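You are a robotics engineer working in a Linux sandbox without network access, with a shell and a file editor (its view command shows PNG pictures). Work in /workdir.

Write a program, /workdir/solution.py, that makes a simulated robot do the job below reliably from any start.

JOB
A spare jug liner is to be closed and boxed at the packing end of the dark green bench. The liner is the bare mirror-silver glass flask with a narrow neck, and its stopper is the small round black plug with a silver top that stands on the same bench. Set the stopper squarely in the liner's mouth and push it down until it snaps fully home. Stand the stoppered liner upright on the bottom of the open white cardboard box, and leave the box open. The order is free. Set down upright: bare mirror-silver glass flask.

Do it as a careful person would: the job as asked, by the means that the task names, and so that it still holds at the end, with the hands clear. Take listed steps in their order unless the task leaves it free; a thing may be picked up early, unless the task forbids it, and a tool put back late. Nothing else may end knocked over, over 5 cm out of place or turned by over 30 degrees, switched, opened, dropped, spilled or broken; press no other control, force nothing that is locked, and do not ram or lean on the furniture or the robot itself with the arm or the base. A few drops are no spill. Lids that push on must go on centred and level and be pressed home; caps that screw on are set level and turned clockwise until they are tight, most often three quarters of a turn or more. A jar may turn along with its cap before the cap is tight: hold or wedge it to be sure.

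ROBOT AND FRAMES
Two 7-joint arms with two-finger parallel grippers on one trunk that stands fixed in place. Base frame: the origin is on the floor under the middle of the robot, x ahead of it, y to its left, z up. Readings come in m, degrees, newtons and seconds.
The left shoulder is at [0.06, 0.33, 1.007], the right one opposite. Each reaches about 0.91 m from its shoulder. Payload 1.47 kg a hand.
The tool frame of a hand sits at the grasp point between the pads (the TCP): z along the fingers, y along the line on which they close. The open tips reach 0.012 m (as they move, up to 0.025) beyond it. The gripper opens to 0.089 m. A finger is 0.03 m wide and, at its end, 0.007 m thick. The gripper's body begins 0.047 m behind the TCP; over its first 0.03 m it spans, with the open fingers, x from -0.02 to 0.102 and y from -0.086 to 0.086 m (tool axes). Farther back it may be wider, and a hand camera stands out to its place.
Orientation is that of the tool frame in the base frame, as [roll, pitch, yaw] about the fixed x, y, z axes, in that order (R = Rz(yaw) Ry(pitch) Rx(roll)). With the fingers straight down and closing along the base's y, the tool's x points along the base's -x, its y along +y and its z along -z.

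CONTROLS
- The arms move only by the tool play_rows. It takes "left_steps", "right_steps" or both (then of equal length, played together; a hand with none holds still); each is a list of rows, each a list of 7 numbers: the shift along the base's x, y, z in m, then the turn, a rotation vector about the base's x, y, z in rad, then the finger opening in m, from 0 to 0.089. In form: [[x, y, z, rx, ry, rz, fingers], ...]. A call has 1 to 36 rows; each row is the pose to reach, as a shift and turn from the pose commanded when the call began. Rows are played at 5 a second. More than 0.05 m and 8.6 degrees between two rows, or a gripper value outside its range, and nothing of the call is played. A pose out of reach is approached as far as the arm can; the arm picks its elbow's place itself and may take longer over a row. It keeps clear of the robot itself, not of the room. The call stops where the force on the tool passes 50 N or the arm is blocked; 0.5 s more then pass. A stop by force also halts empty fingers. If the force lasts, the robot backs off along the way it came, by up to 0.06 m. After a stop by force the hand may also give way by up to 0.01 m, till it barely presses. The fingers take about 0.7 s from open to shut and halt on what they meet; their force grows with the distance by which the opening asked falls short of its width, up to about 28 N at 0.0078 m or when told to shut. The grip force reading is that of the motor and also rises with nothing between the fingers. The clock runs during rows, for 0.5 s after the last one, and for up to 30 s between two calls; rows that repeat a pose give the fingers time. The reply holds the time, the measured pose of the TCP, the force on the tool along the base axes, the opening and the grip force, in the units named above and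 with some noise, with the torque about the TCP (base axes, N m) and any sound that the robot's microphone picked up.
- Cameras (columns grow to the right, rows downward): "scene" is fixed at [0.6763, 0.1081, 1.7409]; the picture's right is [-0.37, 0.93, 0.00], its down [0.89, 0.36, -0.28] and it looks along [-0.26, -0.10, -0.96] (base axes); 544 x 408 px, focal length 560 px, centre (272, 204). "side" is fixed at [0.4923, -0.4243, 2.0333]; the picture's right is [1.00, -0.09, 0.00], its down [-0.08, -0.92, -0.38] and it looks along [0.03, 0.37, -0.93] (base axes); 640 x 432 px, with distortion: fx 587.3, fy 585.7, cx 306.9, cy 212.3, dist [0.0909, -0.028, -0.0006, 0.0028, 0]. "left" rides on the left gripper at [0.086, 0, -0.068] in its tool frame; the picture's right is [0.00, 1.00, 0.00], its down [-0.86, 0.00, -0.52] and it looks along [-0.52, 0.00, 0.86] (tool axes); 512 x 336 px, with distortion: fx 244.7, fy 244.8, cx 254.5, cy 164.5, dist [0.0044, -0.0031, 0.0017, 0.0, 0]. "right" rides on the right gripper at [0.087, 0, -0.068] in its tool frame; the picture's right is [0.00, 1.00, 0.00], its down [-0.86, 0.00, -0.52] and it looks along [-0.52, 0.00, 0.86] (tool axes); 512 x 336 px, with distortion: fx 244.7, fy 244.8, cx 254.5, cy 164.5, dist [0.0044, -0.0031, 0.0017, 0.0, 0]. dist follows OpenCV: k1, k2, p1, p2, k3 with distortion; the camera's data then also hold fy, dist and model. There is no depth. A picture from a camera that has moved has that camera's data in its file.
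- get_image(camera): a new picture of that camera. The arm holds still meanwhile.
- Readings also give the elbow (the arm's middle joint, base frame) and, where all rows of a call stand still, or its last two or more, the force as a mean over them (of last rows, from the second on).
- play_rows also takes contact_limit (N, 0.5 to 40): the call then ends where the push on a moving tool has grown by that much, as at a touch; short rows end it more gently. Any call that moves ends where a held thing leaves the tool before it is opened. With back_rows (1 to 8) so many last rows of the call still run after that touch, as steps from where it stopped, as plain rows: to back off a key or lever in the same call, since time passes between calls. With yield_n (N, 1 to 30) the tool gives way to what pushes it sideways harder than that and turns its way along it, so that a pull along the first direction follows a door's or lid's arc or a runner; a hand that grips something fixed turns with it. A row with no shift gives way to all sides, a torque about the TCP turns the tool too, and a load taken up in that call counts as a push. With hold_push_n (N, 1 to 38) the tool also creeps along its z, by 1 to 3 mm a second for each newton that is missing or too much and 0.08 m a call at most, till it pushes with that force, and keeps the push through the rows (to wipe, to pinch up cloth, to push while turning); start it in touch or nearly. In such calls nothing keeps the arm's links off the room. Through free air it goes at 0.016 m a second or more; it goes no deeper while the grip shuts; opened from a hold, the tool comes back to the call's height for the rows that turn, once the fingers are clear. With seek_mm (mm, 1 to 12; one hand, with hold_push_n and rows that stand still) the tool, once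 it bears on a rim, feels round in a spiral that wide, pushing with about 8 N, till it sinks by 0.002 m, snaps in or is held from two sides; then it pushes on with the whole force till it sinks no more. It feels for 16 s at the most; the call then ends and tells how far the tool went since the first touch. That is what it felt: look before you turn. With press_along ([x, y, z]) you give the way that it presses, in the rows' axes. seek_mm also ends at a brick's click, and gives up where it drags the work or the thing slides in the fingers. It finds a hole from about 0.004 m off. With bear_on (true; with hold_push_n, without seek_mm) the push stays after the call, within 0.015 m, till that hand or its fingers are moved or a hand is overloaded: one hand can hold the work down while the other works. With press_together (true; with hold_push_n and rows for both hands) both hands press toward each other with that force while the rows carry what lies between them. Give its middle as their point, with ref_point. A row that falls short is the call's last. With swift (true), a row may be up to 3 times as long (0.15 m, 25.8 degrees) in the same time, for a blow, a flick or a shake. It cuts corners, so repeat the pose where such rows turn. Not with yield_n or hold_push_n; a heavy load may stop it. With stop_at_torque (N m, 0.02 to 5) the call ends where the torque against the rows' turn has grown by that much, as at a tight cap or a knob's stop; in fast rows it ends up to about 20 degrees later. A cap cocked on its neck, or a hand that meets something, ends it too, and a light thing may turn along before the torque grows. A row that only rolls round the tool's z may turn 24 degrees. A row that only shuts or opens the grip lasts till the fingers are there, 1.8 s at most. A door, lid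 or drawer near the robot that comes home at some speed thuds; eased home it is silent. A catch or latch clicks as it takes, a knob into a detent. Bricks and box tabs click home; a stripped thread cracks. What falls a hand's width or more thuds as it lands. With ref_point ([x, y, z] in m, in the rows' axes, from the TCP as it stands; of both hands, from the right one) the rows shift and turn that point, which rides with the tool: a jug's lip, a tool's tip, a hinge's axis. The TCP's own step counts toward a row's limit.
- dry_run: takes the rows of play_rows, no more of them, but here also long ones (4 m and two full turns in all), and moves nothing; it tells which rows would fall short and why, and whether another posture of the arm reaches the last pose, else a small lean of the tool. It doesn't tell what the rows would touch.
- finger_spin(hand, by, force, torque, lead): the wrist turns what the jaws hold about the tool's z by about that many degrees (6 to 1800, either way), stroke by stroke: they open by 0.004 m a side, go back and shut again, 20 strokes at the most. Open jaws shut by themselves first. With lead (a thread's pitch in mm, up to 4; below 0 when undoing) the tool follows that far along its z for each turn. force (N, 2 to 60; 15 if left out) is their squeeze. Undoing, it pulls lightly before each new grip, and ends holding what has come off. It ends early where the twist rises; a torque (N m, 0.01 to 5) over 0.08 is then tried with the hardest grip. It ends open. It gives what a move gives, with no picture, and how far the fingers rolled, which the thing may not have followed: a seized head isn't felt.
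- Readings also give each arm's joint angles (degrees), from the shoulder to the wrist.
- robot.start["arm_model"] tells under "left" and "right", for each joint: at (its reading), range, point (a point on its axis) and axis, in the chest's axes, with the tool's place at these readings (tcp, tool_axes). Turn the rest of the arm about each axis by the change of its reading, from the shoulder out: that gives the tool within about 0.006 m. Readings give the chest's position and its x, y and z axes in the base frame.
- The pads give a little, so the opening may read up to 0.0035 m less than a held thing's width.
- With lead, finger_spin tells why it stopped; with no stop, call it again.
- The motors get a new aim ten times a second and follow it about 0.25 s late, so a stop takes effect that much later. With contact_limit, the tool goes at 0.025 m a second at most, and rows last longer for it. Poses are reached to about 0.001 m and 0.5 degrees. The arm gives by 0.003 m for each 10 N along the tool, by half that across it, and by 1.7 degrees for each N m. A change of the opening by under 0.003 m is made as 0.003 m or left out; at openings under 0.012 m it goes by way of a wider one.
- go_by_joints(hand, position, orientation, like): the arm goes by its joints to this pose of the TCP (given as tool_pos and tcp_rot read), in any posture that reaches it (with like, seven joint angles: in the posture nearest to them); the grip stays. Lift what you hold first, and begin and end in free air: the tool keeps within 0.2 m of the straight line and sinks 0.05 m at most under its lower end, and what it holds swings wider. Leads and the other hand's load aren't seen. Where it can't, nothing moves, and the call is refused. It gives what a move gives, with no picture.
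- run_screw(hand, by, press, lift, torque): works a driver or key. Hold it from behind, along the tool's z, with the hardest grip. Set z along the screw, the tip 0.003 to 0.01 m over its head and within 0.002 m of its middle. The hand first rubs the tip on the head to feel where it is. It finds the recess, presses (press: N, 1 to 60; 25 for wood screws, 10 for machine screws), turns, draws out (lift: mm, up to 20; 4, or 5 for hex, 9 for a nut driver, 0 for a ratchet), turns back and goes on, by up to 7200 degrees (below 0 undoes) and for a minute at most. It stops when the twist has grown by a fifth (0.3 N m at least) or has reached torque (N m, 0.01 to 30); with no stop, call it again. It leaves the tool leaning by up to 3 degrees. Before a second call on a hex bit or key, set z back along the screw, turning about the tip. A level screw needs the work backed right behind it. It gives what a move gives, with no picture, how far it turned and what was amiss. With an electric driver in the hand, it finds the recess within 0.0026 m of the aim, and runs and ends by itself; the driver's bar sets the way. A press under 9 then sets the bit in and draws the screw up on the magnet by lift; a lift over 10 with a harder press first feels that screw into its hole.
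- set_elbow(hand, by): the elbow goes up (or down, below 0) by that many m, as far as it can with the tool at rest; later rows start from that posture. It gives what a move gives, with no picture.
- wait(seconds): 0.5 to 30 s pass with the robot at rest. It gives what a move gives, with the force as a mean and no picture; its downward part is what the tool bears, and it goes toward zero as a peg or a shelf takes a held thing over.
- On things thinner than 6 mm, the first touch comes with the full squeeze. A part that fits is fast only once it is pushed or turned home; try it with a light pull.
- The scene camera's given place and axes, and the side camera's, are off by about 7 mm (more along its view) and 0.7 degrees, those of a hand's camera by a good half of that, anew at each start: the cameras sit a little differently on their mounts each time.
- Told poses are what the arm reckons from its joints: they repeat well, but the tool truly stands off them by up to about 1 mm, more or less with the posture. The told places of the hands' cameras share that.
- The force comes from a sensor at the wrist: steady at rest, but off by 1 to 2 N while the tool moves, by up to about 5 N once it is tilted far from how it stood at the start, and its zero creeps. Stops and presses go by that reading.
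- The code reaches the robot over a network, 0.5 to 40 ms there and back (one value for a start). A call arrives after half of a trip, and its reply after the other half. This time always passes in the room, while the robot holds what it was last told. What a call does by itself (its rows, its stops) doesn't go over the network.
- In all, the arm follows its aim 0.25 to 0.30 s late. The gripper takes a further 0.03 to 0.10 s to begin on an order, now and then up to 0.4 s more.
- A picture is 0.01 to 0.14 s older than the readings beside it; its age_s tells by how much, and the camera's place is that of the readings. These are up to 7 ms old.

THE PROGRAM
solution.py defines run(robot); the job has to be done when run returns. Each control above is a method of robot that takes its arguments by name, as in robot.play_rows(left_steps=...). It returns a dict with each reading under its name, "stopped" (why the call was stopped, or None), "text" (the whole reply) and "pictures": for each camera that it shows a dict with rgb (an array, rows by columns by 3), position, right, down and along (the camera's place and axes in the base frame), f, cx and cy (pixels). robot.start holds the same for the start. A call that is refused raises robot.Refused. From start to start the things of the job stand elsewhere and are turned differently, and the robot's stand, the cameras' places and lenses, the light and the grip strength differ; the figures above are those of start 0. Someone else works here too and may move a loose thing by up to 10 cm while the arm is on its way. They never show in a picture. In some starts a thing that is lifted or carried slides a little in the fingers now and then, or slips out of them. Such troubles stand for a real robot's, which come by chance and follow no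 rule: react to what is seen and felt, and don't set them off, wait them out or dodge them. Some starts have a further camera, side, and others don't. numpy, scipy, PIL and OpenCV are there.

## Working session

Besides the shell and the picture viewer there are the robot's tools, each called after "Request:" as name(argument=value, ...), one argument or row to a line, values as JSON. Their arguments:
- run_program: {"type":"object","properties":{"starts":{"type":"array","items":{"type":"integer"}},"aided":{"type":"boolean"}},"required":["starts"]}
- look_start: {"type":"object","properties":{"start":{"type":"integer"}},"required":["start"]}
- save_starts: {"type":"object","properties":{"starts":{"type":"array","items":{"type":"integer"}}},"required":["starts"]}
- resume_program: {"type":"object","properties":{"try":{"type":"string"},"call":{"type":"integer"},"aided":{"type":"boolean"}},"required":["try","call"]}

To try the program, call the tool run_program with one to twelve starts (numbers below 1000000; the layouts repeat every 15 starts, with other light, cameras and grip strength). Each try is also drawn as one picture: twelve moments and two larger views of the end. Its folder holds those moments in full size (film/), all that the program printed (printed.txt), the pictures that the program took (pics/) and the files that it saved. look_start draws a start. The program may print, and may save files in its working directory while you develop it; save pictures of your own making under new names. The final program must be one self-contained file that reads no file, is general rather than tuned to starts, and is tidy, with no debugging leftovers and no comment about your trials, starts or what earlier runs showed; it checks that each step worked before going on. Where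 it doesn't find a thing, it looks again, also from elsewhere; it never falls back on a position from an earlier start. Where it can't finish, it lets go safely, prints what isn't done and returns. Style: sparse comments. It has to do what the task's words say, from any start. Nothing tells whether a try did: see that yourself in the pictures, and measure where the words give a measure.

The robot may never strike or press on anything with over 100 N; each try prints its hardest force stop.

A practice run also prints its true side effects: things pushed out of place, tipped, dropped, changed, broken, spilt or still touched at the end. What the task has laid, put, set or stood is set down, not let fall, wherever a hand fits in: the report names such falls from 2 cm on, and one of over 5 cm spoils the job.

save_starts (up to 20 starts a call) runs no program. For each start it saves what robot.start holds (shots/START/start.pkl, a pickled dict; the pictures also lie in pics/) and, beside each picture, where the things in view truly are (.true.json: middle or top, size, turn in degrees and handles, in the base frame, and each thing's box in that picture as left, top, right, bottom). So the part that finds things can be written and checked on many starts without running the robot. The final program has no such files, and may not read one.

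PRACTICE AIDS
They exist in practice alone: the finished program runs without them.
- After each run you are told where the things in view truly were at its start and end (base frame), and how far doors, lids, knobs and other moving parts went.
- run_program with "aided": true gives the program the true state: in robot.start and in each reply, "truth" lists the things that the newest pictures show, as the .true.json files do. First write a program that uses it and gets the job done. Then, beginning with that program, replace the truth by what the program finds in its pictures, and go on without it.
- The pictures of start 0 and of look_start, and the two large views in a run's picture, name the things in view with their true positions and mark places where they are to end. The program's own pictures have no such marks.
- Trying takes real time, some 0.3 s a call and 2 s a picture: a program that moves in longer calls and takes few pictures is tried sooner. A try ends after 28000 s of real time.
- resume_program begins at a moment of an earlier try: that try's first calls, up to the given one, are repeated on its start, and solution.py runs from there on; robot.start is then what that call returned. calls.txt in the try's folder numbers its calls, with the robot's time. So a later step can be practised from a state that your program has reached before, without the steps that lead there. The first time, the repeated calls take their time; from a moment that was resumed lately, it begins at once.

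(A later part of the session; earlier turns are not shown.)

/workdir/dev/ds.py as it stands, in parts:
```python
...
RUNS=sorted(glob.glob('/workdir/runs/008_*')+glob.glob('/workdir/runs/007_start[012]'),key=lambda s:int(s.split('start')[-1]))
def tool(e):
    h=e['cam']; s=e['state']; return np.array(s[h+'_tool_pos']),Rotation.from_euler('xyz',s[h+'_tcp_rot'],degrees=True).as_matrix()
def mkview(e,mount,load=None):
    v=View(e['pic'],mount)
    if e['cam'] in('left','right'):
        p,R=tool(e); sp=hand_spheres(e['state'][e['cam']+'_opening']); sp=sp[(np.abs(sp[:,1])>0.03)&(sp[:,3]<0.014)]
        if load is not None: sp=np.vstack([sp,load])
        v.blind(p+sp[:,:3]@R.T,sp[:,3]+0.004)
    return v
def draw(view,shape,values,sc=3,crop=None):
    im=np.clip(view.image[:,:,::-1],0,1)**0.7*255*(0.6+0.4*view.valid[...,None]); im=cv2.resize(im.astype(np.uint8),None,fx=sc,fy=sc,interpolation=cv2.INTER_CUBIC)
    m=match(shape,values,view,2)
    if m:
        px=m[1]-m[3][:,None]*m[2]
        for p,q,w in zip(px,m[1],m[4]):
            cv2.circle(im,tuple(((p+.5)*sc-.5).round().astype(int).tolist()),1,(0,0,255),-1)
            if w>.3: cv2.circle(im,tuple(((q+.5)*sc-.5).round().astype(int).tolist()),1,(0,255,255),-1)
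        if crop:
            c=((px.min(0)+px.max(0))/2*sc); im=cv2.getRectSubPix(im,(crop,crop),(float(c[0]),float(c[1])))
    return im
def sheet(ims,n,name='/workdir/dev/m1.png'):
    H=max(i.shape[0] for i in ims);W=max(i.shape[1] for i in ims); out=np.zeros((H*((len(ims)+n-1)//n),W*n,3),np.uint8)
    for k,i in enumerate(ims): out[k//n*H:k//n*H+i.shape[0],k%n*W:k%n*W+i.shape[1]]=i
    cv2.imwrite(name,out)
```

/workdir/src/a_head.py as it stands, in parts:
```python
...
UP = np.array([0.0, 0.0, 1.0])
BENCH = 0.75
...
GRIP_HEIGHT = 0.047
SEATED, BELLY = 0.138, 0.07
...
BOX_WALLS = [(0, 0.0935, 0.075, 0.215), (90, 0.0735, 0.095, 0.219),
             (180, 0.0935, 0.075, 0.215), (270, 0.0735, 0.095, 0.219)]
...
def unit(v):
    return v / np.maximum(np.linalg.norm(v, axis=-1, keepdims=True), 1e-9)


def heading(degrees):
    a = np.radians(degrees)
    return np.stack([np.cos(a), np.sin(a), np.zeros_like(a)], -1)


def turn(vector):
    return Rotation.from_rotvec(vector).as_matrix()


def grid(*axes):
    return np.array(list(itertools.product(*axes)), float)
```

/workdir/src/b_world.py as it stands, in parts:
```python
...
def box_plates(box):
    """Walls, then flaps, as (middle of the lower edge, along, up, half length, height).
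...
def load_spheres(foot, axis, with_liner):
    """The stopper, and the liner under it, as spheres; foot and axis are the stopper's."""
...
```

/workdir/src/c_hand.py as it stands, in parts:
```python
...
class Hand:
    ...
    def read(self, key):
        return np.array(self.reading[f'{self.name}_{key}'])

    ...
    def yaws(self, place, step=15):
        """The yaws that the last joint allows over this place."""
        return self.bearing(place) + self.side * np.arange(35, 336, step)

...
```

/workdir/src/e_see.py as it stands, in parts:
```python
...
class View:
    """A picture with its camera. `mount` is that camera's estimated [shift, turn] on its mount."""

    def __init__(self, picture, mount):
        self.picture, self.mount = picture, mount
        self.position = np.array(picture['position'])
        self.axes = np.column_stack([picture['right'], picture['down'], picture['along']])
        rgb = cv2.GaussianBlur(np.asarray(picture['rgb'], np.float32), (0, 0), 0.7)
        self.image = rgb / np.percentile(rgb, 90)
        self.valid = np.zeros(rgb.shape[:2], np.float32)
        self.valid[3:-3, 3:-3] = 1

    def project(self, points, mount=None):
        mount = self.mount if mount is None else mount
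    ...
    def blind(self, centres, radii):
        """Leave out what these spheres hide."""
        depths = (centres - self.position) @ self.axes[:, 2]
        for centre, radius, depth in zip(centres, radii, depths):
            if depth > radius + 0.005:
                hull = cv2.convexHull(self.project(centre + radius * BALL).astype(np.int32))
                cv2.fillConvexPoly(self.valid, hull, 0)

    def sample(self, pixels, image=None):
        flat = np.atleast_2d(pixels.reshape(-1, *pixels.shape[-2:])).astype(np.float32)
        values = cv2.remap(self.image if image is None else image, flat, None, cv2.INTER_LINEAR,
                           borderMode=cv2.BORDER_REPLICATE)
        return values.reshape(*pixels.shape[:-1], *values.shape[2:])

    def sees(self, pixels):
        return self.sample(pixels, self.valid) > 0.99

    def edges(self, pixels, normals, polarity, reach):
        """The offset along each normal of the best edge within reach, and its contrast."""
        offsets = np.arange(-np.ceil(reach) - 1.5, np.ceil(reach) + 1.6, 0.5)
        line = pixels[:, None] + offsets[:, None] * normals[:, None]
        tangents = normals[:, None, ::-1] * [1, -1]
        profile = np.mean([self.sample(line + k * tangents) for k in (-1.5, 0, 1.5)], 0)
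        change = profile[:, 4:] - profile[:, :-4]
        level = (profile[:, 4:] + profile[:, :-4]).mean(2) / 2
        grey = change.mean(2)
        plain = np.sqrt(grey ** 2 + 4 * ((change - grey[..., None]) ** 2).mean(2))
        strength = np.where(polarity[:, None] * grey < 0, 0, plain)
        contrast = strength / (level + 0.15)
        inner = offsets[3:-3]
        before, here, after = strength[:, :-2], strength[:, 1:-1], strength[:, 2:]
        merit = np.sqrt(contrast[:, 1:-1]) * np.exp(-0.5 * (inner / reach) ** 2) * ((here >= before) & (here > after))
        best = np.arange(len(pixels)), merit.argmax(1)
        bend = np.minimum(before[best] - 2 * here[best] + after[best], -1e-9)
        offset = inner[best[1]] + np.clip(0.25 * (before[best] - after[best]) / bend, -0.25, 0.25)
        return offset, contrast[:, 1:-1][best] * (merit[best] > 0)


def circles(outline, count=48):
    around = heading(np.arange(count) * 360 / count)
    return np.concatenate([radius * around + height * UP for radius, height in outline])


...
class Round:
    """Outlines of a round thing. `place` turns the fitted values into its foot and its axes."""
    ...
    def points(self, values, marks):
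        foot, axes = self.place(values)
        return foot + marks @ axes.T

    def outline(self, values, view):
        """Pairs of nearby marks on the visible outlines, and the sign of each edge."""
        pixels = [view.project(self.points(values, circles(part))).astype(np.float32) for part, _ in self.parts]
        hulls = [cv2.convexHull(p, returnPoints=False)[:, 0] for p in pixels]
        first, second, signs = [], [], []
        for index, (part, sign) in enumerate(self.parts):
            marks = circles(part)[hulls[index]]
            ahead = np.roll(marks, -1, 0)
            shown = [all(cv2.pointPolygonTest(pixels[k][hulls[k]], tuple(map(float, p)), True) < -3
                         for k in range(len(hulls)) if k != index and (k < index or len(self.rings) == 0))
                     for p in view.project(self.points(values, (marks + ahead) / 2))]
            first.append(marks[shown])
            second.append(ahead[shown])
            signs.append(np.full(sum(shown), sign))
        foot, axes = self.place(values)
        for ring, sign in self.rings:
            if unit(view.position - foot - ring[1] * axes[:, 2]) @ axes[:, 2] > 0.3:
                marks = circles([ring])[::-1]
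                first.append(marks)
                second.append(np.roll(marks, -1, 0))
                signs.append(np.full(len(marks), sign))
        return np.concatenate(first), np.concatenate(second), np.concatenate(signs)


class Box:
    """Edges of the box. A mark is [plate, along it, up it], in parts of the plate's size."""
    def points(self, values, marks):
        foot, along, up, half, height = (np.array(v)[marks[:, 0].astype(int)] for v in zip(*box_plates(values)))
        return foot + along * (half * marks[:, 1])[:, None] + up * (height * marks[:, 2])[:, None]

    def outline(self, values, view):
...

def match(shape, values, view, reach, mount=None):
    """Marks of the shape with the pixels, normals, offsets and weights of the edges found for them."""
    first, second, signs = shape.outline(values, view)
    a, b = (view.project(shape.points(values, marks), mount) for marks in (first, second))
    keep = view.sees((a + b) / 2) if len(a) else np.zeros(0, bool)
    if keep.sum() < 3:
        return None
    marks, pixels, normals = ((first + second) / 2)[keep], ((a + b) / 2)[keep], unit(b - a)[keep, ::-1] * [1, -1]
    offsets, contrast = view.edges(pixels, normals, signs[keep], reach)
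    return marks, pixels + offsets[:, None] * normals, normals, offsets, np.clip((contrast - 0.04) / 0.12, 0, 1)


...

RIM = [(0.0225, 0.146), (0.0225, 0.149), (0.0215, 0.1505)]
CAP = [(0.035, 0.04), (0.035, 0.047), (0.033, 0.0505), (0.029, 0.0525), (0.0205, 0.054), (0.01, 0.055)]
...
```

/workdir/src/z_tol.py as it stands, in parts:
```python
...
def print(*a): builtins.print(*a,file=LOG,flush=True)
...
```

View /workdir/dev/m1.png

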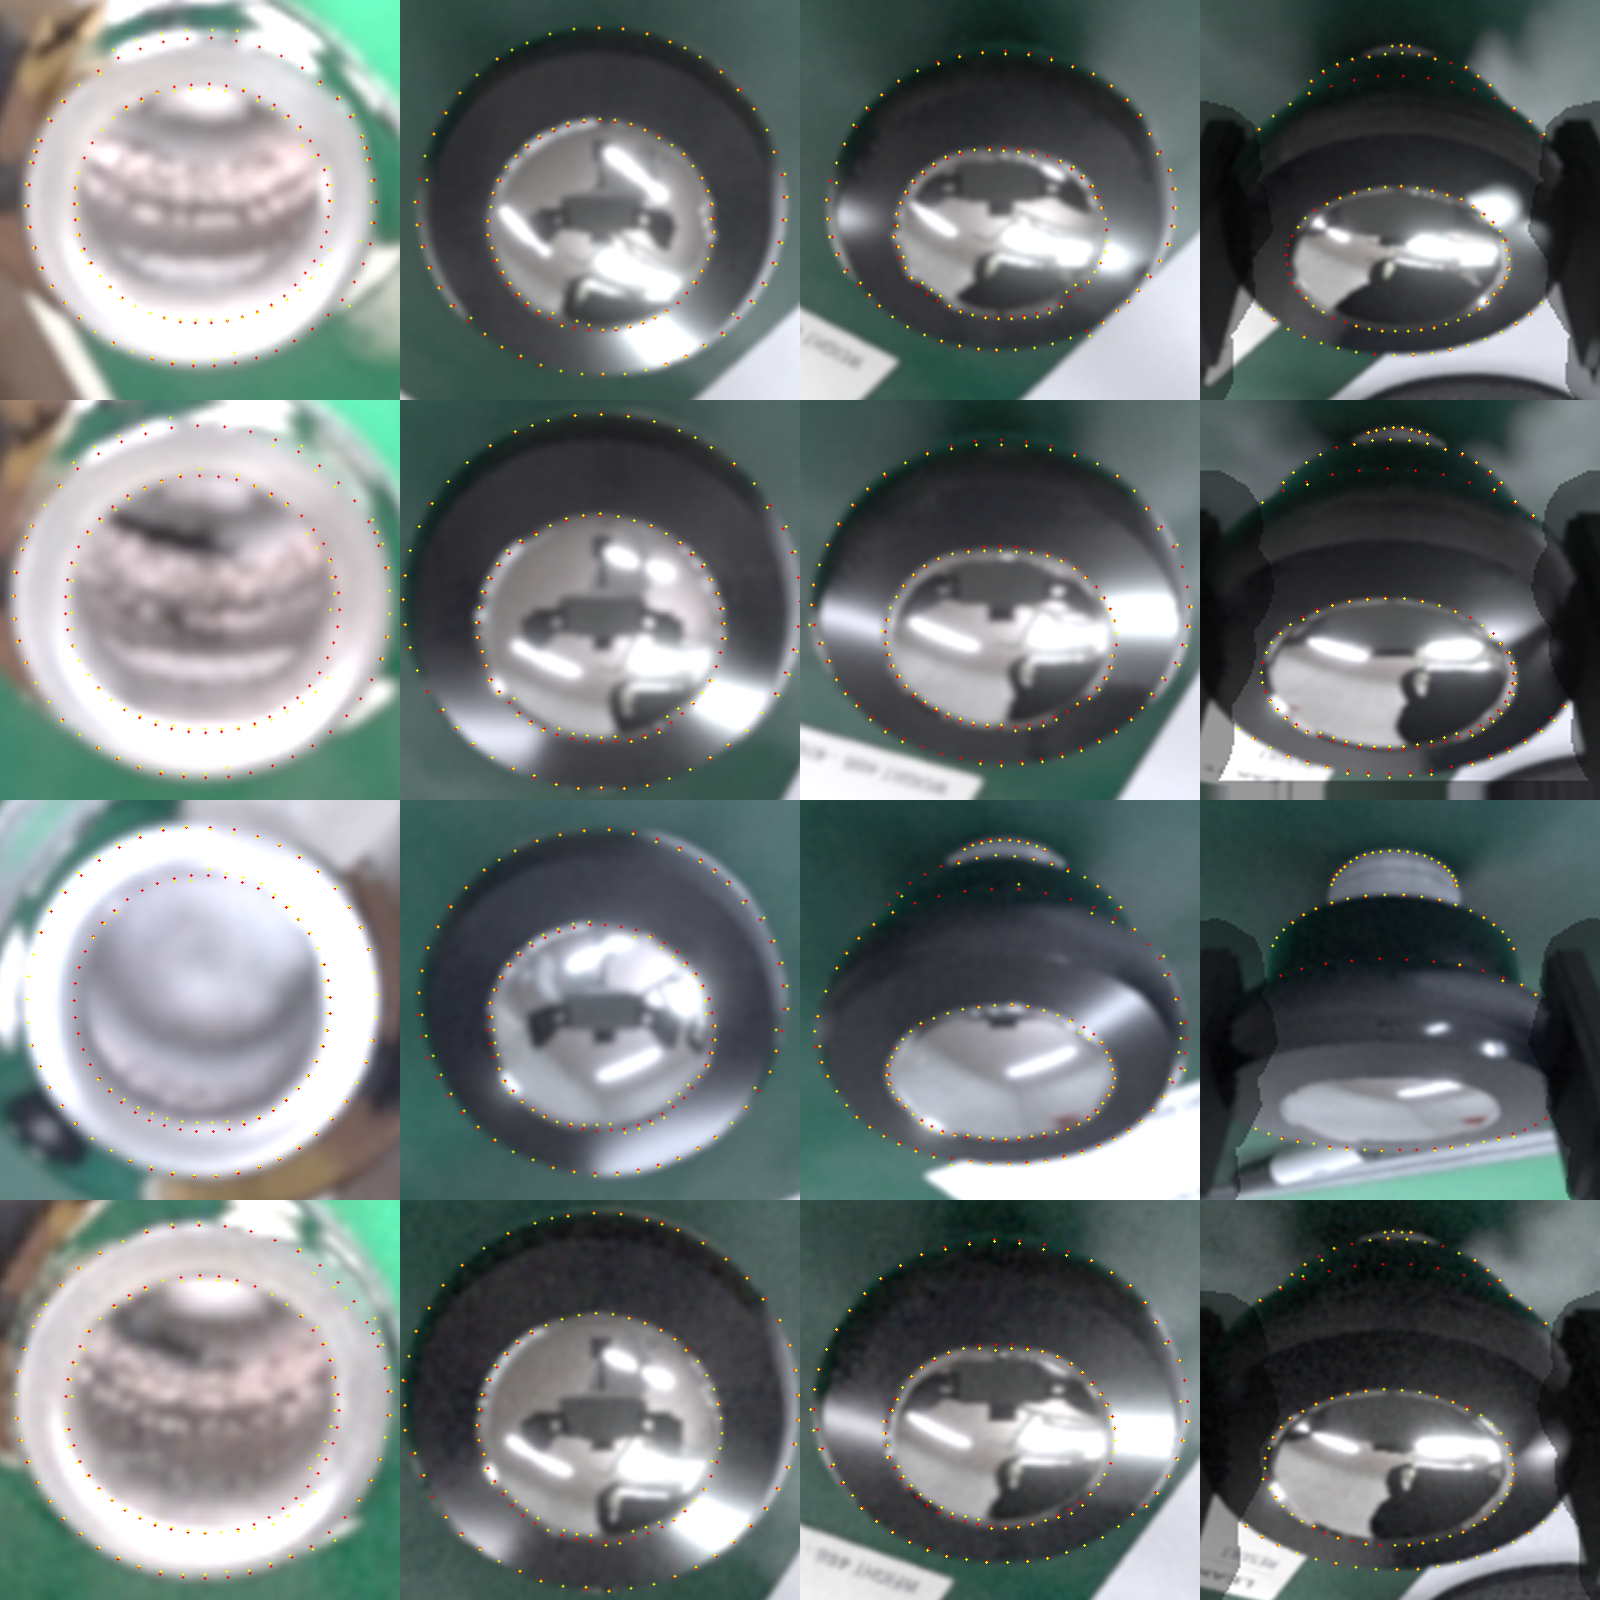

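```bash
cd /workdir; python - <<'E'
s=open('src/e_see.py').read()
a=s.index("RIM = [(0.0225")
s=s[:a]+'''RIM, MOUTH = (0.02315, 0.1497), (0.0171, 0.1485)
CAP = [(0.0338, 0.04), (0.0347, 0.0483), (0.0317, 0.0525)]
COLLAR = [(0.028, 0.04), (0.0274, 0.0222)]
PLUG = [(0.0159, 0.021), (0.0159, 0.0007)]
DOME = (0.02074, 0.0537)


def standing(v):
    return np.asarray(v), np.eye(3)


def rim_shape(place=standing):
    return Round([([RIM], -1)], [(MOUTH, 0)], place)


def stopper_shape(place=standing):
    return Round([(CAP, 0), (COLLAR, 0), (PLUG, 0)], [(DOME, 0)], place)


'''
open('src/e_see.py','w').write(s)
E
cat > src/f_find.py <<'E'
# ---------------------------------------------------------------- searching the bench

def lattice(area, cell, height, margin=0):
    xs, ys = (low + cell * np.arange(-margin, round((high - low) / cell) + margin) for low, high in area)
    return np.stack(np.broadcast_arrays(xs[:, None], ys, height), -1)


def edge_layer(view, points):
    """The view laid on a level plane: its edges' strengths and directions, and where it sees."""
    pixels = view.project(points)
    red, green, blue = np.moveaxis(view.sample(pixels), -1, 0)
    grey = (red + green + blue) / 3
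    slopes = [dx + 1j * dy for dx, dy in map(np.gradient, (grey, 1.5 * (green - grey)))]
    slope = np.where(np.abs(slopes[0]) > np.abs(slopes[1]), *slopes)
    contrast = np.abs(slope) / (grey + 0.15)
    seen = ndimage.minimum_filter(view.sees(pixels), 3)
    return (seen * contrast ** 2 / (contrast ** 2 + 0.04 ** 2)).astype(np.float32), np.angle(slope), seen


def template_scores(view, templates, area, cell, slack):
    """How well each template fits at each place of the area, and what share of it is in view.

    A template has rows of [x, y, height, normal in degrees, sign of the edge].
    """
    margin = int(max(np.abs(t[:, :2]).max() for t in templates) / cell) + 2
    layers, responses = {}, {}
    rows, columns = lattice(area, cell, 0.0).shape[:2]
    scores, shares = np.zeros((2, len(templates), rows, columns), np.float32)
    for template, score, share in zip(templates, scores, shares):
        for x, y, height, normal, sign in template:
            key = (round(height, 2), round(normal / 10) * 10 % (360 if sign else 180), sign)
            if key[0] not in layers:
                layers[key[0]] = edge_layer(view, lattice(area, cell, height, margin))
            strength, direction, seen = layers[key[0]]
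            if key not in responses:
                cosine = np.cos(direction - np.radians(key[1])).astype(np.float32)
                response = strength * (cosine ** 8 * (sign * cosine >= 0) - (0.15 if sign else 0.27))
                responses[key] = cv2.dilate(response.astype(np.float32), np.ones((slack, slack), np.uint8))
            i, j = margin + round(x / cell), margin + round(y / cell)
            score += responses[key][i:i + rows, j:j + columns]
            share += seen[i:i + rows, j:j + columns]
        score /= len(template)
        share /= len(template)
    return scores, shares


def search(views, templates, area, cell, slack=1, count=4):
    """The best places for the templates over all views, as (score, template's number, x, y)."""
    total, weight = 0, 0.5
    for view in views:
        scores, shares = template_scores(view, templates, area, cell, slack)
        size = 2 * round(view.doubt / cell) + 1
        blurred = ndimage.maximum_filter(scores, (1, size, size))
        total, weight = total + 0.9 * blurred + 0.1 * scores, weight + shares
    total = total / weight
    best, which = total.max(0), total.argmax(0)
    places, found = lattice(area, cell, 0.0)[..., :2], []
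    for _ in range(count):
        index = np.unravel_index(best.argmax(), best.shape)
        found.append((best[index], which[index], *places[index]))
        best[np.linalg.norm(places - places[index], axis=-1) < 0.04] = -1
    return found


def ring_template(level, rings):
    angles = np.arange(0, 360, 10.0)
    return np.concatenate([np.column_stack([radius * heading(angles) + (level + height) * UP, angles, sign + 0 * angles])
                           for (radius, height), sign in rings])


def box_template(yaw):
    rows = []
    for (foot, along, up, half, height), wall in zip(box_plates([0, 0, yaw, *FLAP_ANGLES])[4:], BOX_WALLS):
        for part, rise in itertools.product(np.linspace(-0.9, 0.9, 7), (0, height)):
            rows.append([*(foot + part * half * along + rise * up), yaw + wall[0], 0])
    return np.array(rows)


FLAP_ANGLES = (40, 30, 40, 30)
BENCH_AREA = ((0.42, 0.86), (-0.5, 0.5))
E
cat > dev/t2.py <<'E'
from ds import *
def sviews(P):
    vs=[]
    for e in P[:4]:
        if e['tag']=='survey':
            v=mkview(e,np.zeros(6)); v.doubt=0.008 if e['cam'] in('left','right') else 0.014; vs.append(v)
    return vs
if __name__=='__main__':
  for r in RUNS:
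    P=pickle.load(open(r+'/pics.pkl','rb')); vs=sviews(P); T=P[0]['truth']; t=time.time(); out=[r[-7:],len(vs)]
    for name,tpl in(('bare glass liner',ring_template(BENCH,[(RIM,-1),(MOUTH,1)])),('jug stopper',ring_template(BENCH,[(CAP[1],0),(DOME,-1)]))):
        f=search(vs,[tpl],BENCH_AREA,0.002)
        out+=['|']+[f'{s:.2f}({1000*np.hypot(x-T[name]["centre"][0],y-T[name]["centre"][1]):.0f})' for s,_,x,y in f[:3]]
    t1=time.time(); yaws=np.arange(0,180,4.); f=search(vs,[box_template(y) for y in yaws],BENCH_AREA,0.005,2)
    B=T['jug box']; out+=['|']+[f'{s:.2f}({1000*np.hypot(x-B["centre"][0],y-B["centre"][1]):.0f},{(yaws[k]-B["yaw"]+90)%180-90:.0f})' for s,k,x,y in f[:3]]
    print(*out,round(t1-t,1),round(time.time()-t1,1))
E
cd dev; python t2.py
```

```text
_start0 4 | 0.56(3) 0.22(319) 0.14(83) | 0.34(0) 0.18(127) 0.14(165) | 0.54(11,0) 0.38(31,0) 0.35(35,0) 6.2 1.6
_start1 4 | 0.57(3) 0.28(313) 0.24(450) | 0.38(3) 0.19(128) 0.14(342) | 0.49(8,0) 0.37(49,88) 0.36(59,0) 6.3 1.9
_start2 4 | 0.57(4) 0.28(404) 0.13(180) | 0.35(4) 0.18(239) 0.17(209) | 0.50(9,0) 0.37(33,0) 0.34(666,-68) 6.6 1.5
_start3 4 | 0.60(5) 0.25(334) 0.22(470) | 0.39(3) 0.18(312) 0.17(132) | 0.51(1,2) 0.34(40,-2) 0.34(57,-2) 6.0 2.0
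_start4 4 | 0.49(5) 0.29(367) 0.22(36) | 0.30(2) 0.19(189) 0.17(163) | 0.47(2,-2) 0.38(41,2) 0.33(43,-90) 7.0 2.0
_start5 4 | 0.57(5) 0.33(503) 0.20(381) | 0.39(9) 0.24(314) 0.21(328) | 0.49(11,1) 0.33(39,1) 0.33(284,-31) 7.3 1.8
_start6 4 | 0.56(5) 0.16(380) 0.13(432) | 0.37(9) 0.17(231) 0.15(239) | 0.48(4,3) 0.36(39,-1) 0.34(53,-1) 6.1 1.6
_start7 4 | 0.60(0) 0.26(517) 0.20(379) | 0.41(3) 0.20(245) 0.17(211) | 0.47(5,2) 0.37(35,2) 0.32(47,-2) 7.2 2.1
_start8 4 | 0.58(3) 0.30(366) 0.13(154) | 0.36(2) 0.19(150) 0.15(277) | 0.52(10,1) 0.39(34,1) 0.35(33,89) 7.5 1.6
_start9 4 | 0.60(3) 0.16(438) 0.14(529) | 0.38(3) 0.16(225) 0.13(195) | 0.50(5,0) 0.33(65,4) 0.31(42,0) 6.1 2.1
start10 4 | 0.59(4) 0.21(38) 0.13(401) | 0.35(0) 0.15(166) 0.13(726) | 0.46(8,2) 0.36(34,2) 0.35(232,10) 8.0 2.2
start11 4 | 0.59(2) 0.22(543) 0.14(418) | 0.38(3) 0.19(214) 0.16(263) | 0.51(6,-1) 0.34(41,-1) 0.34(489,-81) 7.9 1.9
start12 4 | 0.58(2) 0.26(344) 0.21(468) | 0.38(0) 0.21(363) 0.18(249) | 0.53(11,-1) 0.37(34,-1) 0.35(52,-1) 7.6 2.3
```

```bash
cd /workdir/dev; python -c "
from ds import *
ims=[]
for r in [RUNS[i] for i in (0,1,5,9)]:
    P=pickle.load(open(r+'/pics.pkl','rb'))
    es=[e for e in P if e['tag'] in ('box','box_held','boxed')]
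    for e in es: ims.append(cv2.resize(e['pic']['rgb'][:,:,::-1],(384,260),interpolation=cv2.INTER_AREA))
sheet(ims,5)
"
```

```text
(no output)
```

View /workdir/dev/m1.png

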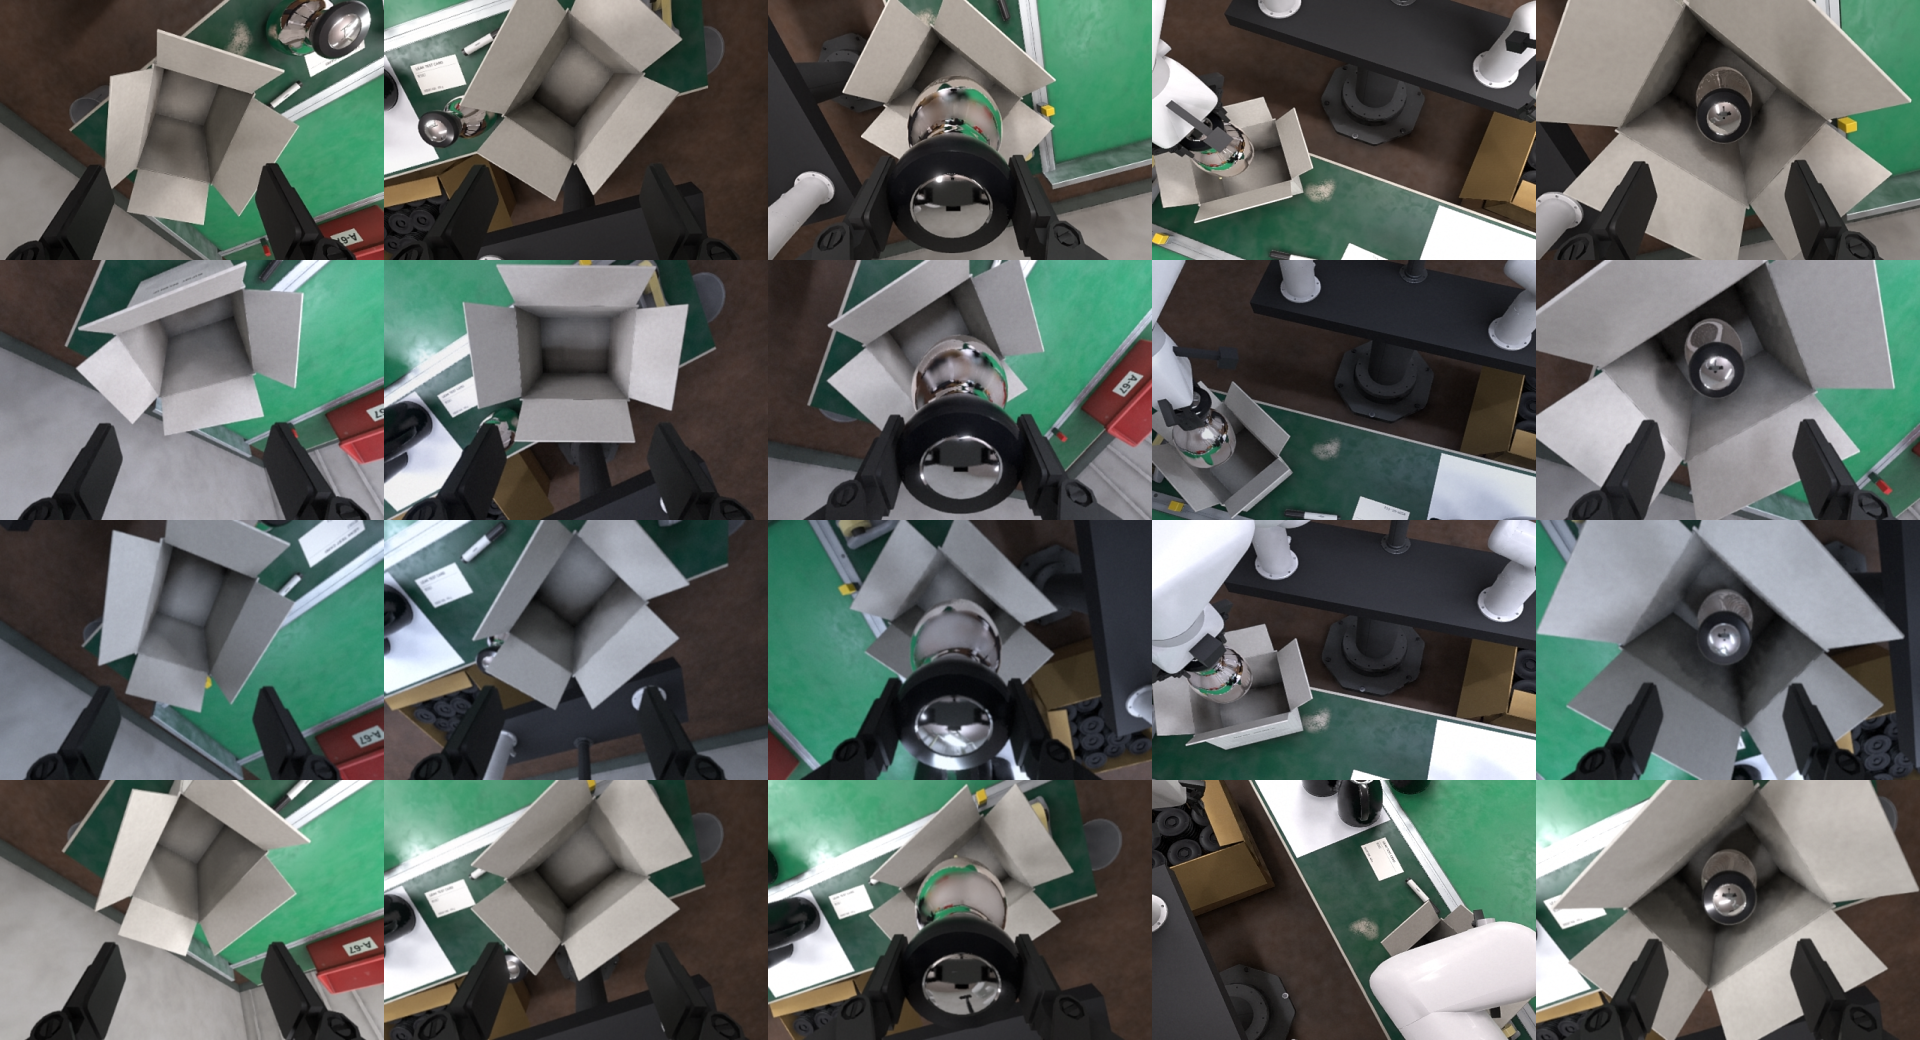

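```bash
cd /workdir; python - <<'E'
s=open('src/e_see.py').read()
s=s.replace('''    """A picture with its camera. `mount` is that camera's estimated [shift, turn] on its mount."""

    def __init__(self, picture, mount):
        self.picture, self.mount = picture, mount
''','''    """A picture with its camera, that camera's [shift, turn] on its mount, and the doubt left in m."""

    def __init__(self, picture, mount, doubt):
        self.picture, self.mount, self.doubt = picture, mount, doubt
''')
a=s.index("    def edges(self"); b=s.index("        inner = offsets[3:-3]")
s=s[:a]+'''    def edges(self, pixels, normals, signs, reach):
        """The offset along each normal of the best edge within reach, and its contrast."""
        offsets = np.arange(-np.ceil(reach) - 1.5, np.ceil(reach) + 1.6, 0.5)
        line = pixels[:, None] + offsets[:, None] * normals[:, None]
        tangents = normals[:, None, ::-1] * [1, -1]
        profile = np.mean([self.sample(line + k * tangents) for k in (-1.5, 0, 1.5)], 0)
        strength, contrast = colour_step(profile[:, :-4], profile[:, 4:], signs[:, None])
'''+s[b:]
s=s.replace('''def circles(outline''','''def colour_step(inside, outside, signs):
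    """The size of a step in colour, and its contrast; 0 where the step goes against its sign."""
    change = outside - inside
    grey = change.mean(-1)
    size = np.sqrt(grey ** 2 + 4 * ((change - grey[..., None]) ** 2).mean(-1)) * (signs * grey >= 0)
    return size, size / ((inside + outside).mean(-1) / 2 + 0.15)


def circles(outline''')
a=s.index("def match("); b=s.index("RIM, MOUTH")
s=s[:a]+'''def trace(shape, values, view):
    """The shape's marks that the view shows, with their pixels, normals and signs."""
    first, second, signs = shape.outline(values, view)
    a, b = (view.project(shape.points(values, marks)) for marks in (first, second))
    keep = view.sees((a + b) / 2)
    return ((first + second) / 2)[keep], ((a + b) / 2)[keep], unit(b - a)[keep, ::-1] * [1, -1], signs[keep]


def nudge(shape, values, view, offsets):
    """The offset values at which the shape's outline lies best on edges."""
    marks, pixels, normals, signs = trace(shape, values, view)
    if len(marks) < FEWEST_MARKS:
        return values
    slopes = [(view.project(shape.points(values + 1e-4 * step, marks))
               - view.project(shape.points(values, marks))) / 1e-4 for step in np.eye(len(values))]
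    moved = pixels + np.tensordot(offsets, slopes, 1)
    contrast = colour_step(view.sample(moved - 1.5 * normals), view.sample(moved + 1.5 * normals), signs)[1]
    return values + offsets[np.minimum(contrast, 0.5).mean(1).argmax()]


class Sighting:
    """The edges that a view shows near the outline of a shape."""

    def __init__(self, shape, values, view, reach=2):
        self.shape, self.view = shape, view
        self.marks, self.pixels, self.normals, signs = trace(shape, values, view)
        self.weights = self.hits = np.zeros(0)
        if len(signs):
            offsets, contrast = view.edges(self.pixels, self.normals, signs, reach)
            self.pixels = self.pixels + offsets[:, None] * self.normals
            self.weights = np.clip((contrast - 0.04) / 0.12, 0, 1)
            self.hits = self.weights * (np.abs(offsets) < 1.3)

    def errors(self, values, mount=None):
        pixels = self.view.project(self.shape.points(values, self.marks), mount)
        return np.sum((pixels - self.pixels) * self.normals, 1)


def adjust(errors_at, weights, start, centre, spread, scale):
    """Robust Gauss-Newton on pixel errors, with a Gaussian prior."""
    values = start.copy()
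    for _ in range(3):
        errors = errors_at(values)
        slopes = np.column_stack([(errors_at(values + 1e-3 * step) - errors) / 1e-3 for step in np.diag(spread)])
        trust = 0.25 * weights / (1 + (errors / scale) ** 2) ** 2
        normal = slopes.T @ (slopes * trust[:, None]) + np.eye(len(values))
        values -= spread * np.linalg.solve(normal, slopes.T @ (trust * errors) + (values - centre) / spread)
    return values


def fit(shape, values, spread, views, reaches=(4, 3, 2)):
    """Fit the shape to the views; gives its values and the share of its outline that lies on edges."""
    values, spread = np.array(values, float), np.array(spread, float)
    centre = values.copy()
    for reach in (*reaches, 0):
        found = [Sighting(shape, values, view, reach or 2) for view in views]
        hits = np.concatenate([s.hits for s in found])
        if len(hits) < FEWEST_MARKS:
            return values, 0.0
        if not reach:
            return values, hits.mean()
        values = adjust(lambda v: np.concatenate([s.errors(v) for s in found]),
                        np.concatenate([s.weights for s in found]), values, centre, spread, reach / 2)


class Track:
    """The values of a thing for as long as it stays put, and what was believed of them before."""

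    def __init__(self, centre, spread):
        self.centre, self.spread = np.array(centre, float), np.array(spread, float)
        self.values = self.centre.copy()


class Camera:
    """A camera whose mount is estimated together with the things that it has seen."""

    def __init__(self, doubt):
        self.mount, self.doubt, self.sightings = np.zeros(6), doubt, []

    def learn(self, track, sighting):
        self.sightings.append((track, sighting))
        tracks = list(dict.fromkeys(t for t, _ in self.sightings))
        ends = 6 + np.cumsum([len(t.values) for t in tracks])
        parts = {t: slice(end - len(t.values), end) for t, end in zip(tracks, ends)}
        values = np.concatenate([self.mount, *(t.values for t in tracks)])
        centre = np.concatenate([np.zeros(6), *(t.centre for t in tracks)])
        spread = np.concatenate([MOUNT_SPREAD, *(t.spread for t in tracks)])
        weights = np.concatenate([s.weights for _, s in self.sightings])
        for scale in (30, 4, 1.2):
            values = adjust(lambda v: np.concatenate([s.errors(v[parts[t]], v[:6]) for t, s in self.sightings]),
                            weights, values, centre, spread, scale)
        self.mount[:] = values[:6]
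        for t in tracks:
            t.values = values[parts[t]]


FEWEST_MARKS = 20
MOUNT_SPREAD = [0.002, 0.002, 0.004, 0.004, 0.004, 0.004]
'''+s[b:]
s=s.replace('''def rim_shape(''','''def in_grip(tcp, axes):
    """Places the stopper by its cap's [ahead, across, up, pitch] from the TCP, in these axes."""
    def place(v):
        tipped = axes @ turn([0, v[3], 0])
        return tcp + axes @ v[:3] - GRIP_HEIGHT * tipped[:, 2], tipped
    return place


def rim_shape(''')
s=s.replace('''        flat = np.atleast_2d(pixels.reshape(-1, *pixels.shape[-2:])).astype(np.float32)
''','''        flat = pixels.reshape(-1, *pixels.shape[-2:]).astype(np.float32)
''')
s=s.replace("(DOME, 0)], place","(DOME, -1)], place").replace("[(MOUTH, 0)]","[(MOUTH, 1)]").replace("axes[:, 2] > 0.3:","axes[:, 2] > 0.15:")
open('src/e_see.py','w').write(s)

s=open('src/f_find.py').read()
s=s.replace('''    contrast = np.abs(slope) / (grey + 0.15)
    seen = ndimage.minimum_filter(view.sees(pixels), 3)
    return (seen * contrast ** 2 / (contrast ** 2 + 0.04 ** 2)).astype(np.float32), np.angle(slope), seen
''','''    contrast = np.abs(slope) / (grey + 0.15)
    seen = ndimage.minimum_filter(view.sees(pixels), 3)
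    return seen * contrast ** 2 / (contrast ** 2 + 0.04 ** 2), slope / (np.abs(slope) + 1e-9), seen
''')
s=s.replace('''                cosine = np.cos(direction - np.radians(key[1])).astype(np.float32)
                response = strength * (cosine ** 8 * (sign * cosine >= 0) - (0.15 if sign else 0.27))
                responses[key] = cv2.dilate(response.astype(np.float32), np.ones((slack, slack), np.uint8))
''','''                cosine = (direction * np.complex64(np.exp(-1j * np.radians(key[1])))).real
                aligned = np.square(np.square(np.square(cosine))) * (sign * cosine >= 0)
                responses[key] = cv2.dilate(strength * (aligned - (0.15 if sign else 0.27)),
                                            np.ones((slack, slack), np.uint8))
''')
open('src/f_find.py','w').write(s)
s=open('dev/ds.py').read()
s=s.replace("v=View(e['pic'],mount)","v=View(e['pic'],mount,0.008 if e['cam'] in('left','right') else 0.014)")
s=s.replace('''    m=match(shape,values,view,2)
    if m:
        px=m[1]-m[3][:,None]*m[2]
        for p,q,w in zip(px,m[1],m[4]):''','''    m=Sighting(shape,values,view,2)
    if len(m.marks):
        px=trace(shape,values,view)[1]
        for p,q,w in zip(px,m.pixels,m.weights):''')
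open('dev/ds.py','w').write(s)
E
cat > dev/t3.py <<'E'
from ds import *
rng=np.random.default_rng(0); ims=[]
G=np.arange(-.018,.0181,.0015); OFF=grid(G,G,[0])
HELD=grid(np.arange(-.009,.0091,.0015),(-.002,0,.002),np.arange(-.016,.0061,.0015),np.radians([-8,0,8]))
def stand(cam,e,shape,track):
    v=mkview(e,cam.mount); val,sup=fit(shape,nudge(shape,track.values,v,OFF),[.01,.01,.005],[v]); cam.learn(track,Sighting(shape,val,v)); return round(sup,2)
def level(e,Rg):
    p,R=tool(e); x=-Rg[:,0]*[1,1,0]; x=unit(np.cross(Rg[:,1],UP)); L=np.column_stack([x,np.cross(UP,x),UP]); return p,R@Rg.T@L
def tr(e,n): return np.array([*e['truth'][n]['centre'][:2],e['truth'][n]['foot_top_z'][0]])
for r in RUNS:
    P=pickle.load(open(r+'/pics.pkl','rb')); cams={h:Camera(.008) for h in('left','right')}; t0=time.time()
    L=Track(tr(P[0],'bare glass liner')+[*rng.uniform(-.008,.008,2),0],[.05,.05,.0005]); S=Track(tr(P[0],'jug stopper')+[*rng.uniform(-.008,.008,2),0],[.05,.05,.0005]); out=[r[-7:]]; second=False
    for e in P:
        if e['cam'] not in cams: continue
        c=cams[e['cam']]
        if e['tag']=='box' and not second:
            second=True; S=Track(L.values*[1,1,0]+[0,0,BENCH+SEATED],[.05,.05,.0007]); print(*out); out=['       ']; bv=[]
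        if e['tag']=='box': bv.append(mkview(e,c.mount))
        if e['tag']=='rim':
            s=stand(c,e,rim_shape(),L); out+=[s]; 
            if len(c.sightings)==3: out+=['L',(L.values-tr(e,'bare glass liner'))[:2]*1000]
        if e['tag'] in('cap_last','cap_hover'):
            s=stand(c,e,stopper_shape(),S); out+=[s,(S.values-tr(e,'jug stopper'))[:2]*1000]
        if e['tag']=='gripped':
            Rg=tool(e)[1]; p,A=level(e,Rg); sh=stopper_shape(in_grip(p,A)); v=mkview(e,c.mount)
            val,sup=fit(sh,nudge(sh,np.zeros(4),v,HELD),[.005,.003,.005,.05],[v]); H=Track([0,0,S.values[2]+GRIP_HEIGHT-p[2],0],[.005,.0005,.0007,.01]); c.learn(H,Sighting(sh,val,v))
            out+=['G',round(sup,2),(sh.place(H.values)[0]-tr(e,'jug stopper'))*1000]; hv=H.values
            if second:
                B=e['truth']['jug box']; b0=np.array([*(B['centre'][:2]+rng.uniform(-.008,.008,2)),B['yaw']+rng.uniform(-3,3),40,30,40,30]); box,sup=fit(Box(),b0,[.01,.01,4,3,6,3,6],bv,(10,7,5,3,2))
                out+=['BOX',round(sup,2),(box[:2]-B['centre'][:2])*1000,box[2:]-[B['yaw'],0,0,0,0]]
        if e['tag'] in('rim_held','insert_hover','box_held'):
            p,A=level(e,Rg); sh=stopper_shape(in_grip(p,A)); v=mkview(e,c.mount)
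            hv,sup=fit(sh,nudge(sh,hv,v,HELD),[.005,.0007,.005,.03],[v]); f,ax=sh.place(hv)
            out+=['H',round(sup,2),(f+.0275*ax[:,2]-e['truth']['jug stopper']['centre'])*1000,round(np.degrees(hv[3]),1)]
            if e['tag']=='rim_held':
                s=stand(c,e,rim_shape(),L); out+=['L',s,(L.values-tr(e,'bare glass liner'))[:2]*1000]
            if e['tag']=='box_held':
                sp=load_spheres(f,ax[:,2],True); v.blind(sp[:,:3],sp[:,3]+.004); b2,sup=fit(Box(),box,[.005,.005,2,1,1,1,1],[v],(5,3,2)); out+=['B',round(sup,2),(b2-box)[:3]*[1000,1000,1]]
                if len(ims)<12: ims+=[draw(bv[0],Box(),box,1.2),draw(bv[1],Box(),box,1.2),draw(v,Box(),b2,1.2)]
    print(*out,round(time.time()-t0,1))
sheet(ims,3)
E
cd dev; python - <<'E'
import re
s=open('t3.py').read(); s=s.replace("rng=np","np.set_printoptions(precision=1,linewidth=300)\nrng=np"); open('t3.py','w').write(s)
E
python t3.py; python t2.py | head -3
```

```text
_start0 0.78 0.74 0.73 L [ 0.1 -0.1] 0.86 [ 0.1 -0. ] 0.83 [ 0.1 -0. ] G 0.62 [ 0.6  0.7 -0. ] H 0.7 [ 0.1  1.3 -0.7] -0.3 L 0.69 [ 0.  -0.1] H 0.72 [ 0.1  0.9 -0.2] -0.2
        0.84 [-1.6  3.7] 0.87 [-0.4  3.5] G 0.56 [ 0.9  0.7 -0.4] BOX 0.48 [3.6 3.2] [ 0.7 41.3 27.5 41.4 33.1] H 0.8 [-0.3  2.1  2. ] 0.5 B 0.55 [-2.7  0.1 -0.1] 2.3
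_start1 0.75 0.78 0.69 L [ 0.  -0.5] 0.74 [-0.1 -0.8] 0.75 [ 0.  -0.8] G 0.77 [-0.6 -0.7  0. ] H 0.66 [ 0.4 -1.2  0.1] -0.0 L 0.79 [ 0.2 -0.5] H 0.65 [ 0.  -1.1 -0.1] 0.4
        0.93 [-0.5  1.2] 0.83 [-0.1  0.6] G 0.71 [-0.7  1.   0.2] BOX 0.45 [-0.4  0. ] [ 0.3 37.1 27.9 39.5 35.1] H 0.79 [-0.3  0.8  0. ] 0.4 B 0.52 [ 1.4 -0.5 -0.2] 2.4
_start2 0.88 0.76 0.74 L [0.1 0.1] 0.83 [ 0. -0.] 0.71 [-0.   0.1] G 0.74 [-1.1 -0.  -0.3] H 0.64 [-0.6 -0.7 -0.1] 0.3 L 0.92 [0. 0.] H 0.68 [-0.8 -0.1 -0.7] 0.2
        0.93 [-2.1  0.4] 0.79 [-1.9  0.1] G 0.73 [-0.9  1.4  0.4] BOX 0.44 [-0.1 -1.3] [-0.8 41.3 23.5 41.3 36.6] H 0.7 [0.4 0.8 0.5] -0.0 B 0.59 [-1.6  1.4  0.3] 2.5
_start3 0.76 0.72 0.62 L [-0.4  0. ] 0.82 [-0.7 -0.1] 0.75 [-0.7 -0.1] G 0.69 [-0.7  0.2 -0.1] H 0.69 [-0.6 -0.2 -0.1] -0.3 L 0.84 [-0.4  0. ] H 0.67 [-0.5 -0.4 -0.4] 0.3
        0.92 [-4.  -0.5] 0.8 [-3.9 -1.1] G 0.49 [-0.3  0.2 -0.3] BOX 0.44 [-1.   1.3] [-0.7 39.8 27.2 39.1 36.8] H 0.78 [ 0.2 -0.7  0.9] 0.5 B 0.62 [ 3.4 -2.2  0.2] 2.2
_start4 0.8 0.8 0.65 L [0.  0.2] 0.8 [-0.1  0.3] 0.72 [-0.1  0.2] G 0.73 [-0.5 -0.1 -0.1] H 0.65 [ 1.  -0.9 -1.1] 0.4 L 0.9 [0.  0.2] H 0.64 [ 0.3 -0.4 -0.6] -0.0
        0.91 [2.9 2.6] 0.77 [2.8 2.8] G 0.42 [-0.5  1.1  0.2] BOX 0.45 [-1.2  1.8] [-0.  40.8 27.6 38.8 35.1] H 0.71 [-0.9  0.   1.5] -0.3 B 0.46 [ 0.9 -0.7  0.2] 2.3
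_start5 0.87 0.84 0.81 L [1.4 0.2] 0.75 [ 2.5 -0.5] 0.81 [ 2.5 -0.8] G 0.82 [ 2.  -0.2  0.2] H 0.79 [ 1.3 -0.6 -0.1] 0.4 L 0.72 [1.6 0. ] H 0.85 [ 0.7 -0.  -0.6] 0.2
        0.83 [0.4 0.1] 0.78 [ 0.9 -0. ] G 0.61 [ 1.6 -0.7 -1. ] BOX 0.51 [-1.  -0.4] [-0.4 41.1 27.3 39.6 32. ] H 0.6 [ 0.2 -0.5 -1.8] 1.7 B 0.49 [-0.9 -0.9  0. ] 3.0
_start6 0.78 0.84 0.76 L [ 0.4 -0.5] 0.82 [ 0.7 -0.9] 0.76 [ 0.7 -0.9] G 0.77 [-0. -1. -0.] H 0.68 [ 0.1 -1.3  0.1] 0.2 L 0.8 [ 0.4 -0.6] H 0.7 [-0.3 -0.7  0.5] 0.2
        0.93 [ 1.5 -1.4] 0.88 [ 1.8 -0.7] G 0.74 [ 2.5 -0.7  0.8] BOX 0.39 [ 0.5 -1.2] [-1.4 38.3 25.6 40.6 35.4] H 0.8 [ 3.3 -0.4  1.1] 0.4 B 0.49 [-0.3  2.   0.5] 1.9
_start7 0.91 0.85 0.78 L [-0.5 -2. ] 0.82 [ 0.4 -0.6] 0.66 [ 0.4 -0.5] G 0.79 [-0.4 -0.7 -0.1] H 0.82 [-0.7 -0.9 -0.2] 0.3 L 0.92 [-0.3 -1.9] H 0.84 [-1.1 -0.6  0.2] 0.3
        0.93 [ 1.  -0.8] 0.77 [ 0.5 -0. ] G 0.81 [-0.1  0.6  0.8] BOX 0.46 [ 1.4 -2.9] [-1.  39.7 26.4 41.9 33.9] H 0.77 [-0.6 -0.1  0.9] 0.6 B 0.71 [-0.6  1.4  0.5] 2.1
_start8 0.84 0.81 0.8 L [-0.3  0.1] 0.77 [-0.5  0. ] 0.71 [-0.6  0.1] G 0.75 [-1.1 -0.5  0.1] H 0.63 [-1.  -0.8 -0.3] -0.0 L 0.88 [-0.2  0.1] H 0.62 [-1.5 -0.6 -0.5] 0.1
        0.94 [-2.3 -4.1] 0.81 [-2.6 -2.1] G 0.63 [ 0.2  0.1 -0.2] BOX 0.46 [ 0.5 -1.1] [-1.4 41.9 32.5 39.3 31.2] H 0.76 [ 1.1 -0.2  1.4] 0.1 B 0.44 [-0.2  2.3 -0.7] 2.0
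_start9 0.83 0.81 0.8 L [-0.3 -0.3] 0.78 [ 0.1 -0.5] 0.74 [-0.  -0.5] G 0.8 [-0.4  0.3 -0.2] H 0.76 [-0.5 -1.6  0.8] 0.4 L 0.86 [-0.4 -0.3] H 0.63 [-0.6 -0.  -1.4] 1.6
        0.93 [-1.7 -1.9] 0.86 [-0.5 -1. ] G 0.61 [ 0.8 -0.  -0.1] BOX 0.54 [-3.1 -1.8] [-0.2 39.  31.7 41.5 33.1] H 0.72 [-0.1 -0.3  1.4] 0.1 B 0.43 [-0.   0.6  0.2] 2.2
start10 0.83 0.73 0.68 L [ 0.5 -0.2] 0.82 [-0.5  0.6] 0.8 [-0.2  0.4] G 0.74 [-0.5 -0.8  0.1] H 0.63 [-0.6 -0.3 -0.1] -0.1 L 0.81 [ 0.5 -0.3] H 0.63 [-0.1 -0.6  0.1] -0.2
        0.89 [ 0.4 -3.6] 0.82 [-1.5 -1.9] G 0.84 [ 0.1 -0.9  1.1] BOX 0.41 [ 4.3 -3. ] [ 0.1 39.2 27.3 42.4 32.5] H 0.83 [-0.9  0.2  1.8] 0.7 B 0.5 [-3.9  0.6 -0.2] 2.1
start11 0.93 0.74 0.76 L [0.4 0.3] 0.8 [0.7 0.3] 0.7 [0.5 0.2] G 0.73 [-0.1 -0.1 -0.3] H 0.62 [ 0.3 -0.1 -0.6] 0.3 L 0.95 [0.3 0.3] H 0.69 [ 0.7 -0.5 -0.8] 0.3
        0.89 [-1.3  1.1] 0.82 [-1.4  1.3] G 0.78 [0.  0.9 0.5] BOX 0.45 [-0.5 -0.7] [-0.4 42.3 26.9 41.5 36.3] H 0.76 [ 0.6 -2.   0.4] 0.1 B 0.54 [-1.2 -0.1  0.3] 2.1
start12 0.78 0.77 0.8 L [-0. -0.] 0.84 [-0.1 -0. ] 0.79 [-0.4  0. ] G 0.72 [-0.7 -0.3  0.3] H 0.5 [ 0.5  0.5 -2.1] 1.5 L 0.8 [ 0.1 -0.1] H 0.62 [-0.5 -0.1 -1.9] 2.1
        0.75 [3.8 4.8] 0.79 [2.3 3.1] G 0.49 [-0.6  0.4 -0.2] BOX 0.48 [-0.3 -0.3] [ 0.6 39.2 23.7 39.6 37.1] H 0.54 [-0.1  3.1  0.2] 0.7 B 0.49 [-0.2  1.4 -0.4] 2.1
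_start0 4 | 0.56(3) 0.22(319) 0.14(83) | 0.34(0) 0.18(127) 0.14(165) | 0.54(11,0) 0.38(31,0) 0.35(35,0) 1.0 1.0
_start1 4 | 0.57(3) 0.28(313) 0.24(450) | 0.38(3) 0.19(128) 0.14(342) | 0.49(8,0) 0.37(49,88) 0.36(59,0) 1.1 0.9
_start2 4 | 0.57(4) 0.28(404) 0.13(180) | 0.35(4) 0.18(239) 0.17(209) | 0.50(9,0) 0.37(33,0) 0.34(666,-68) 1.1 0.9
```

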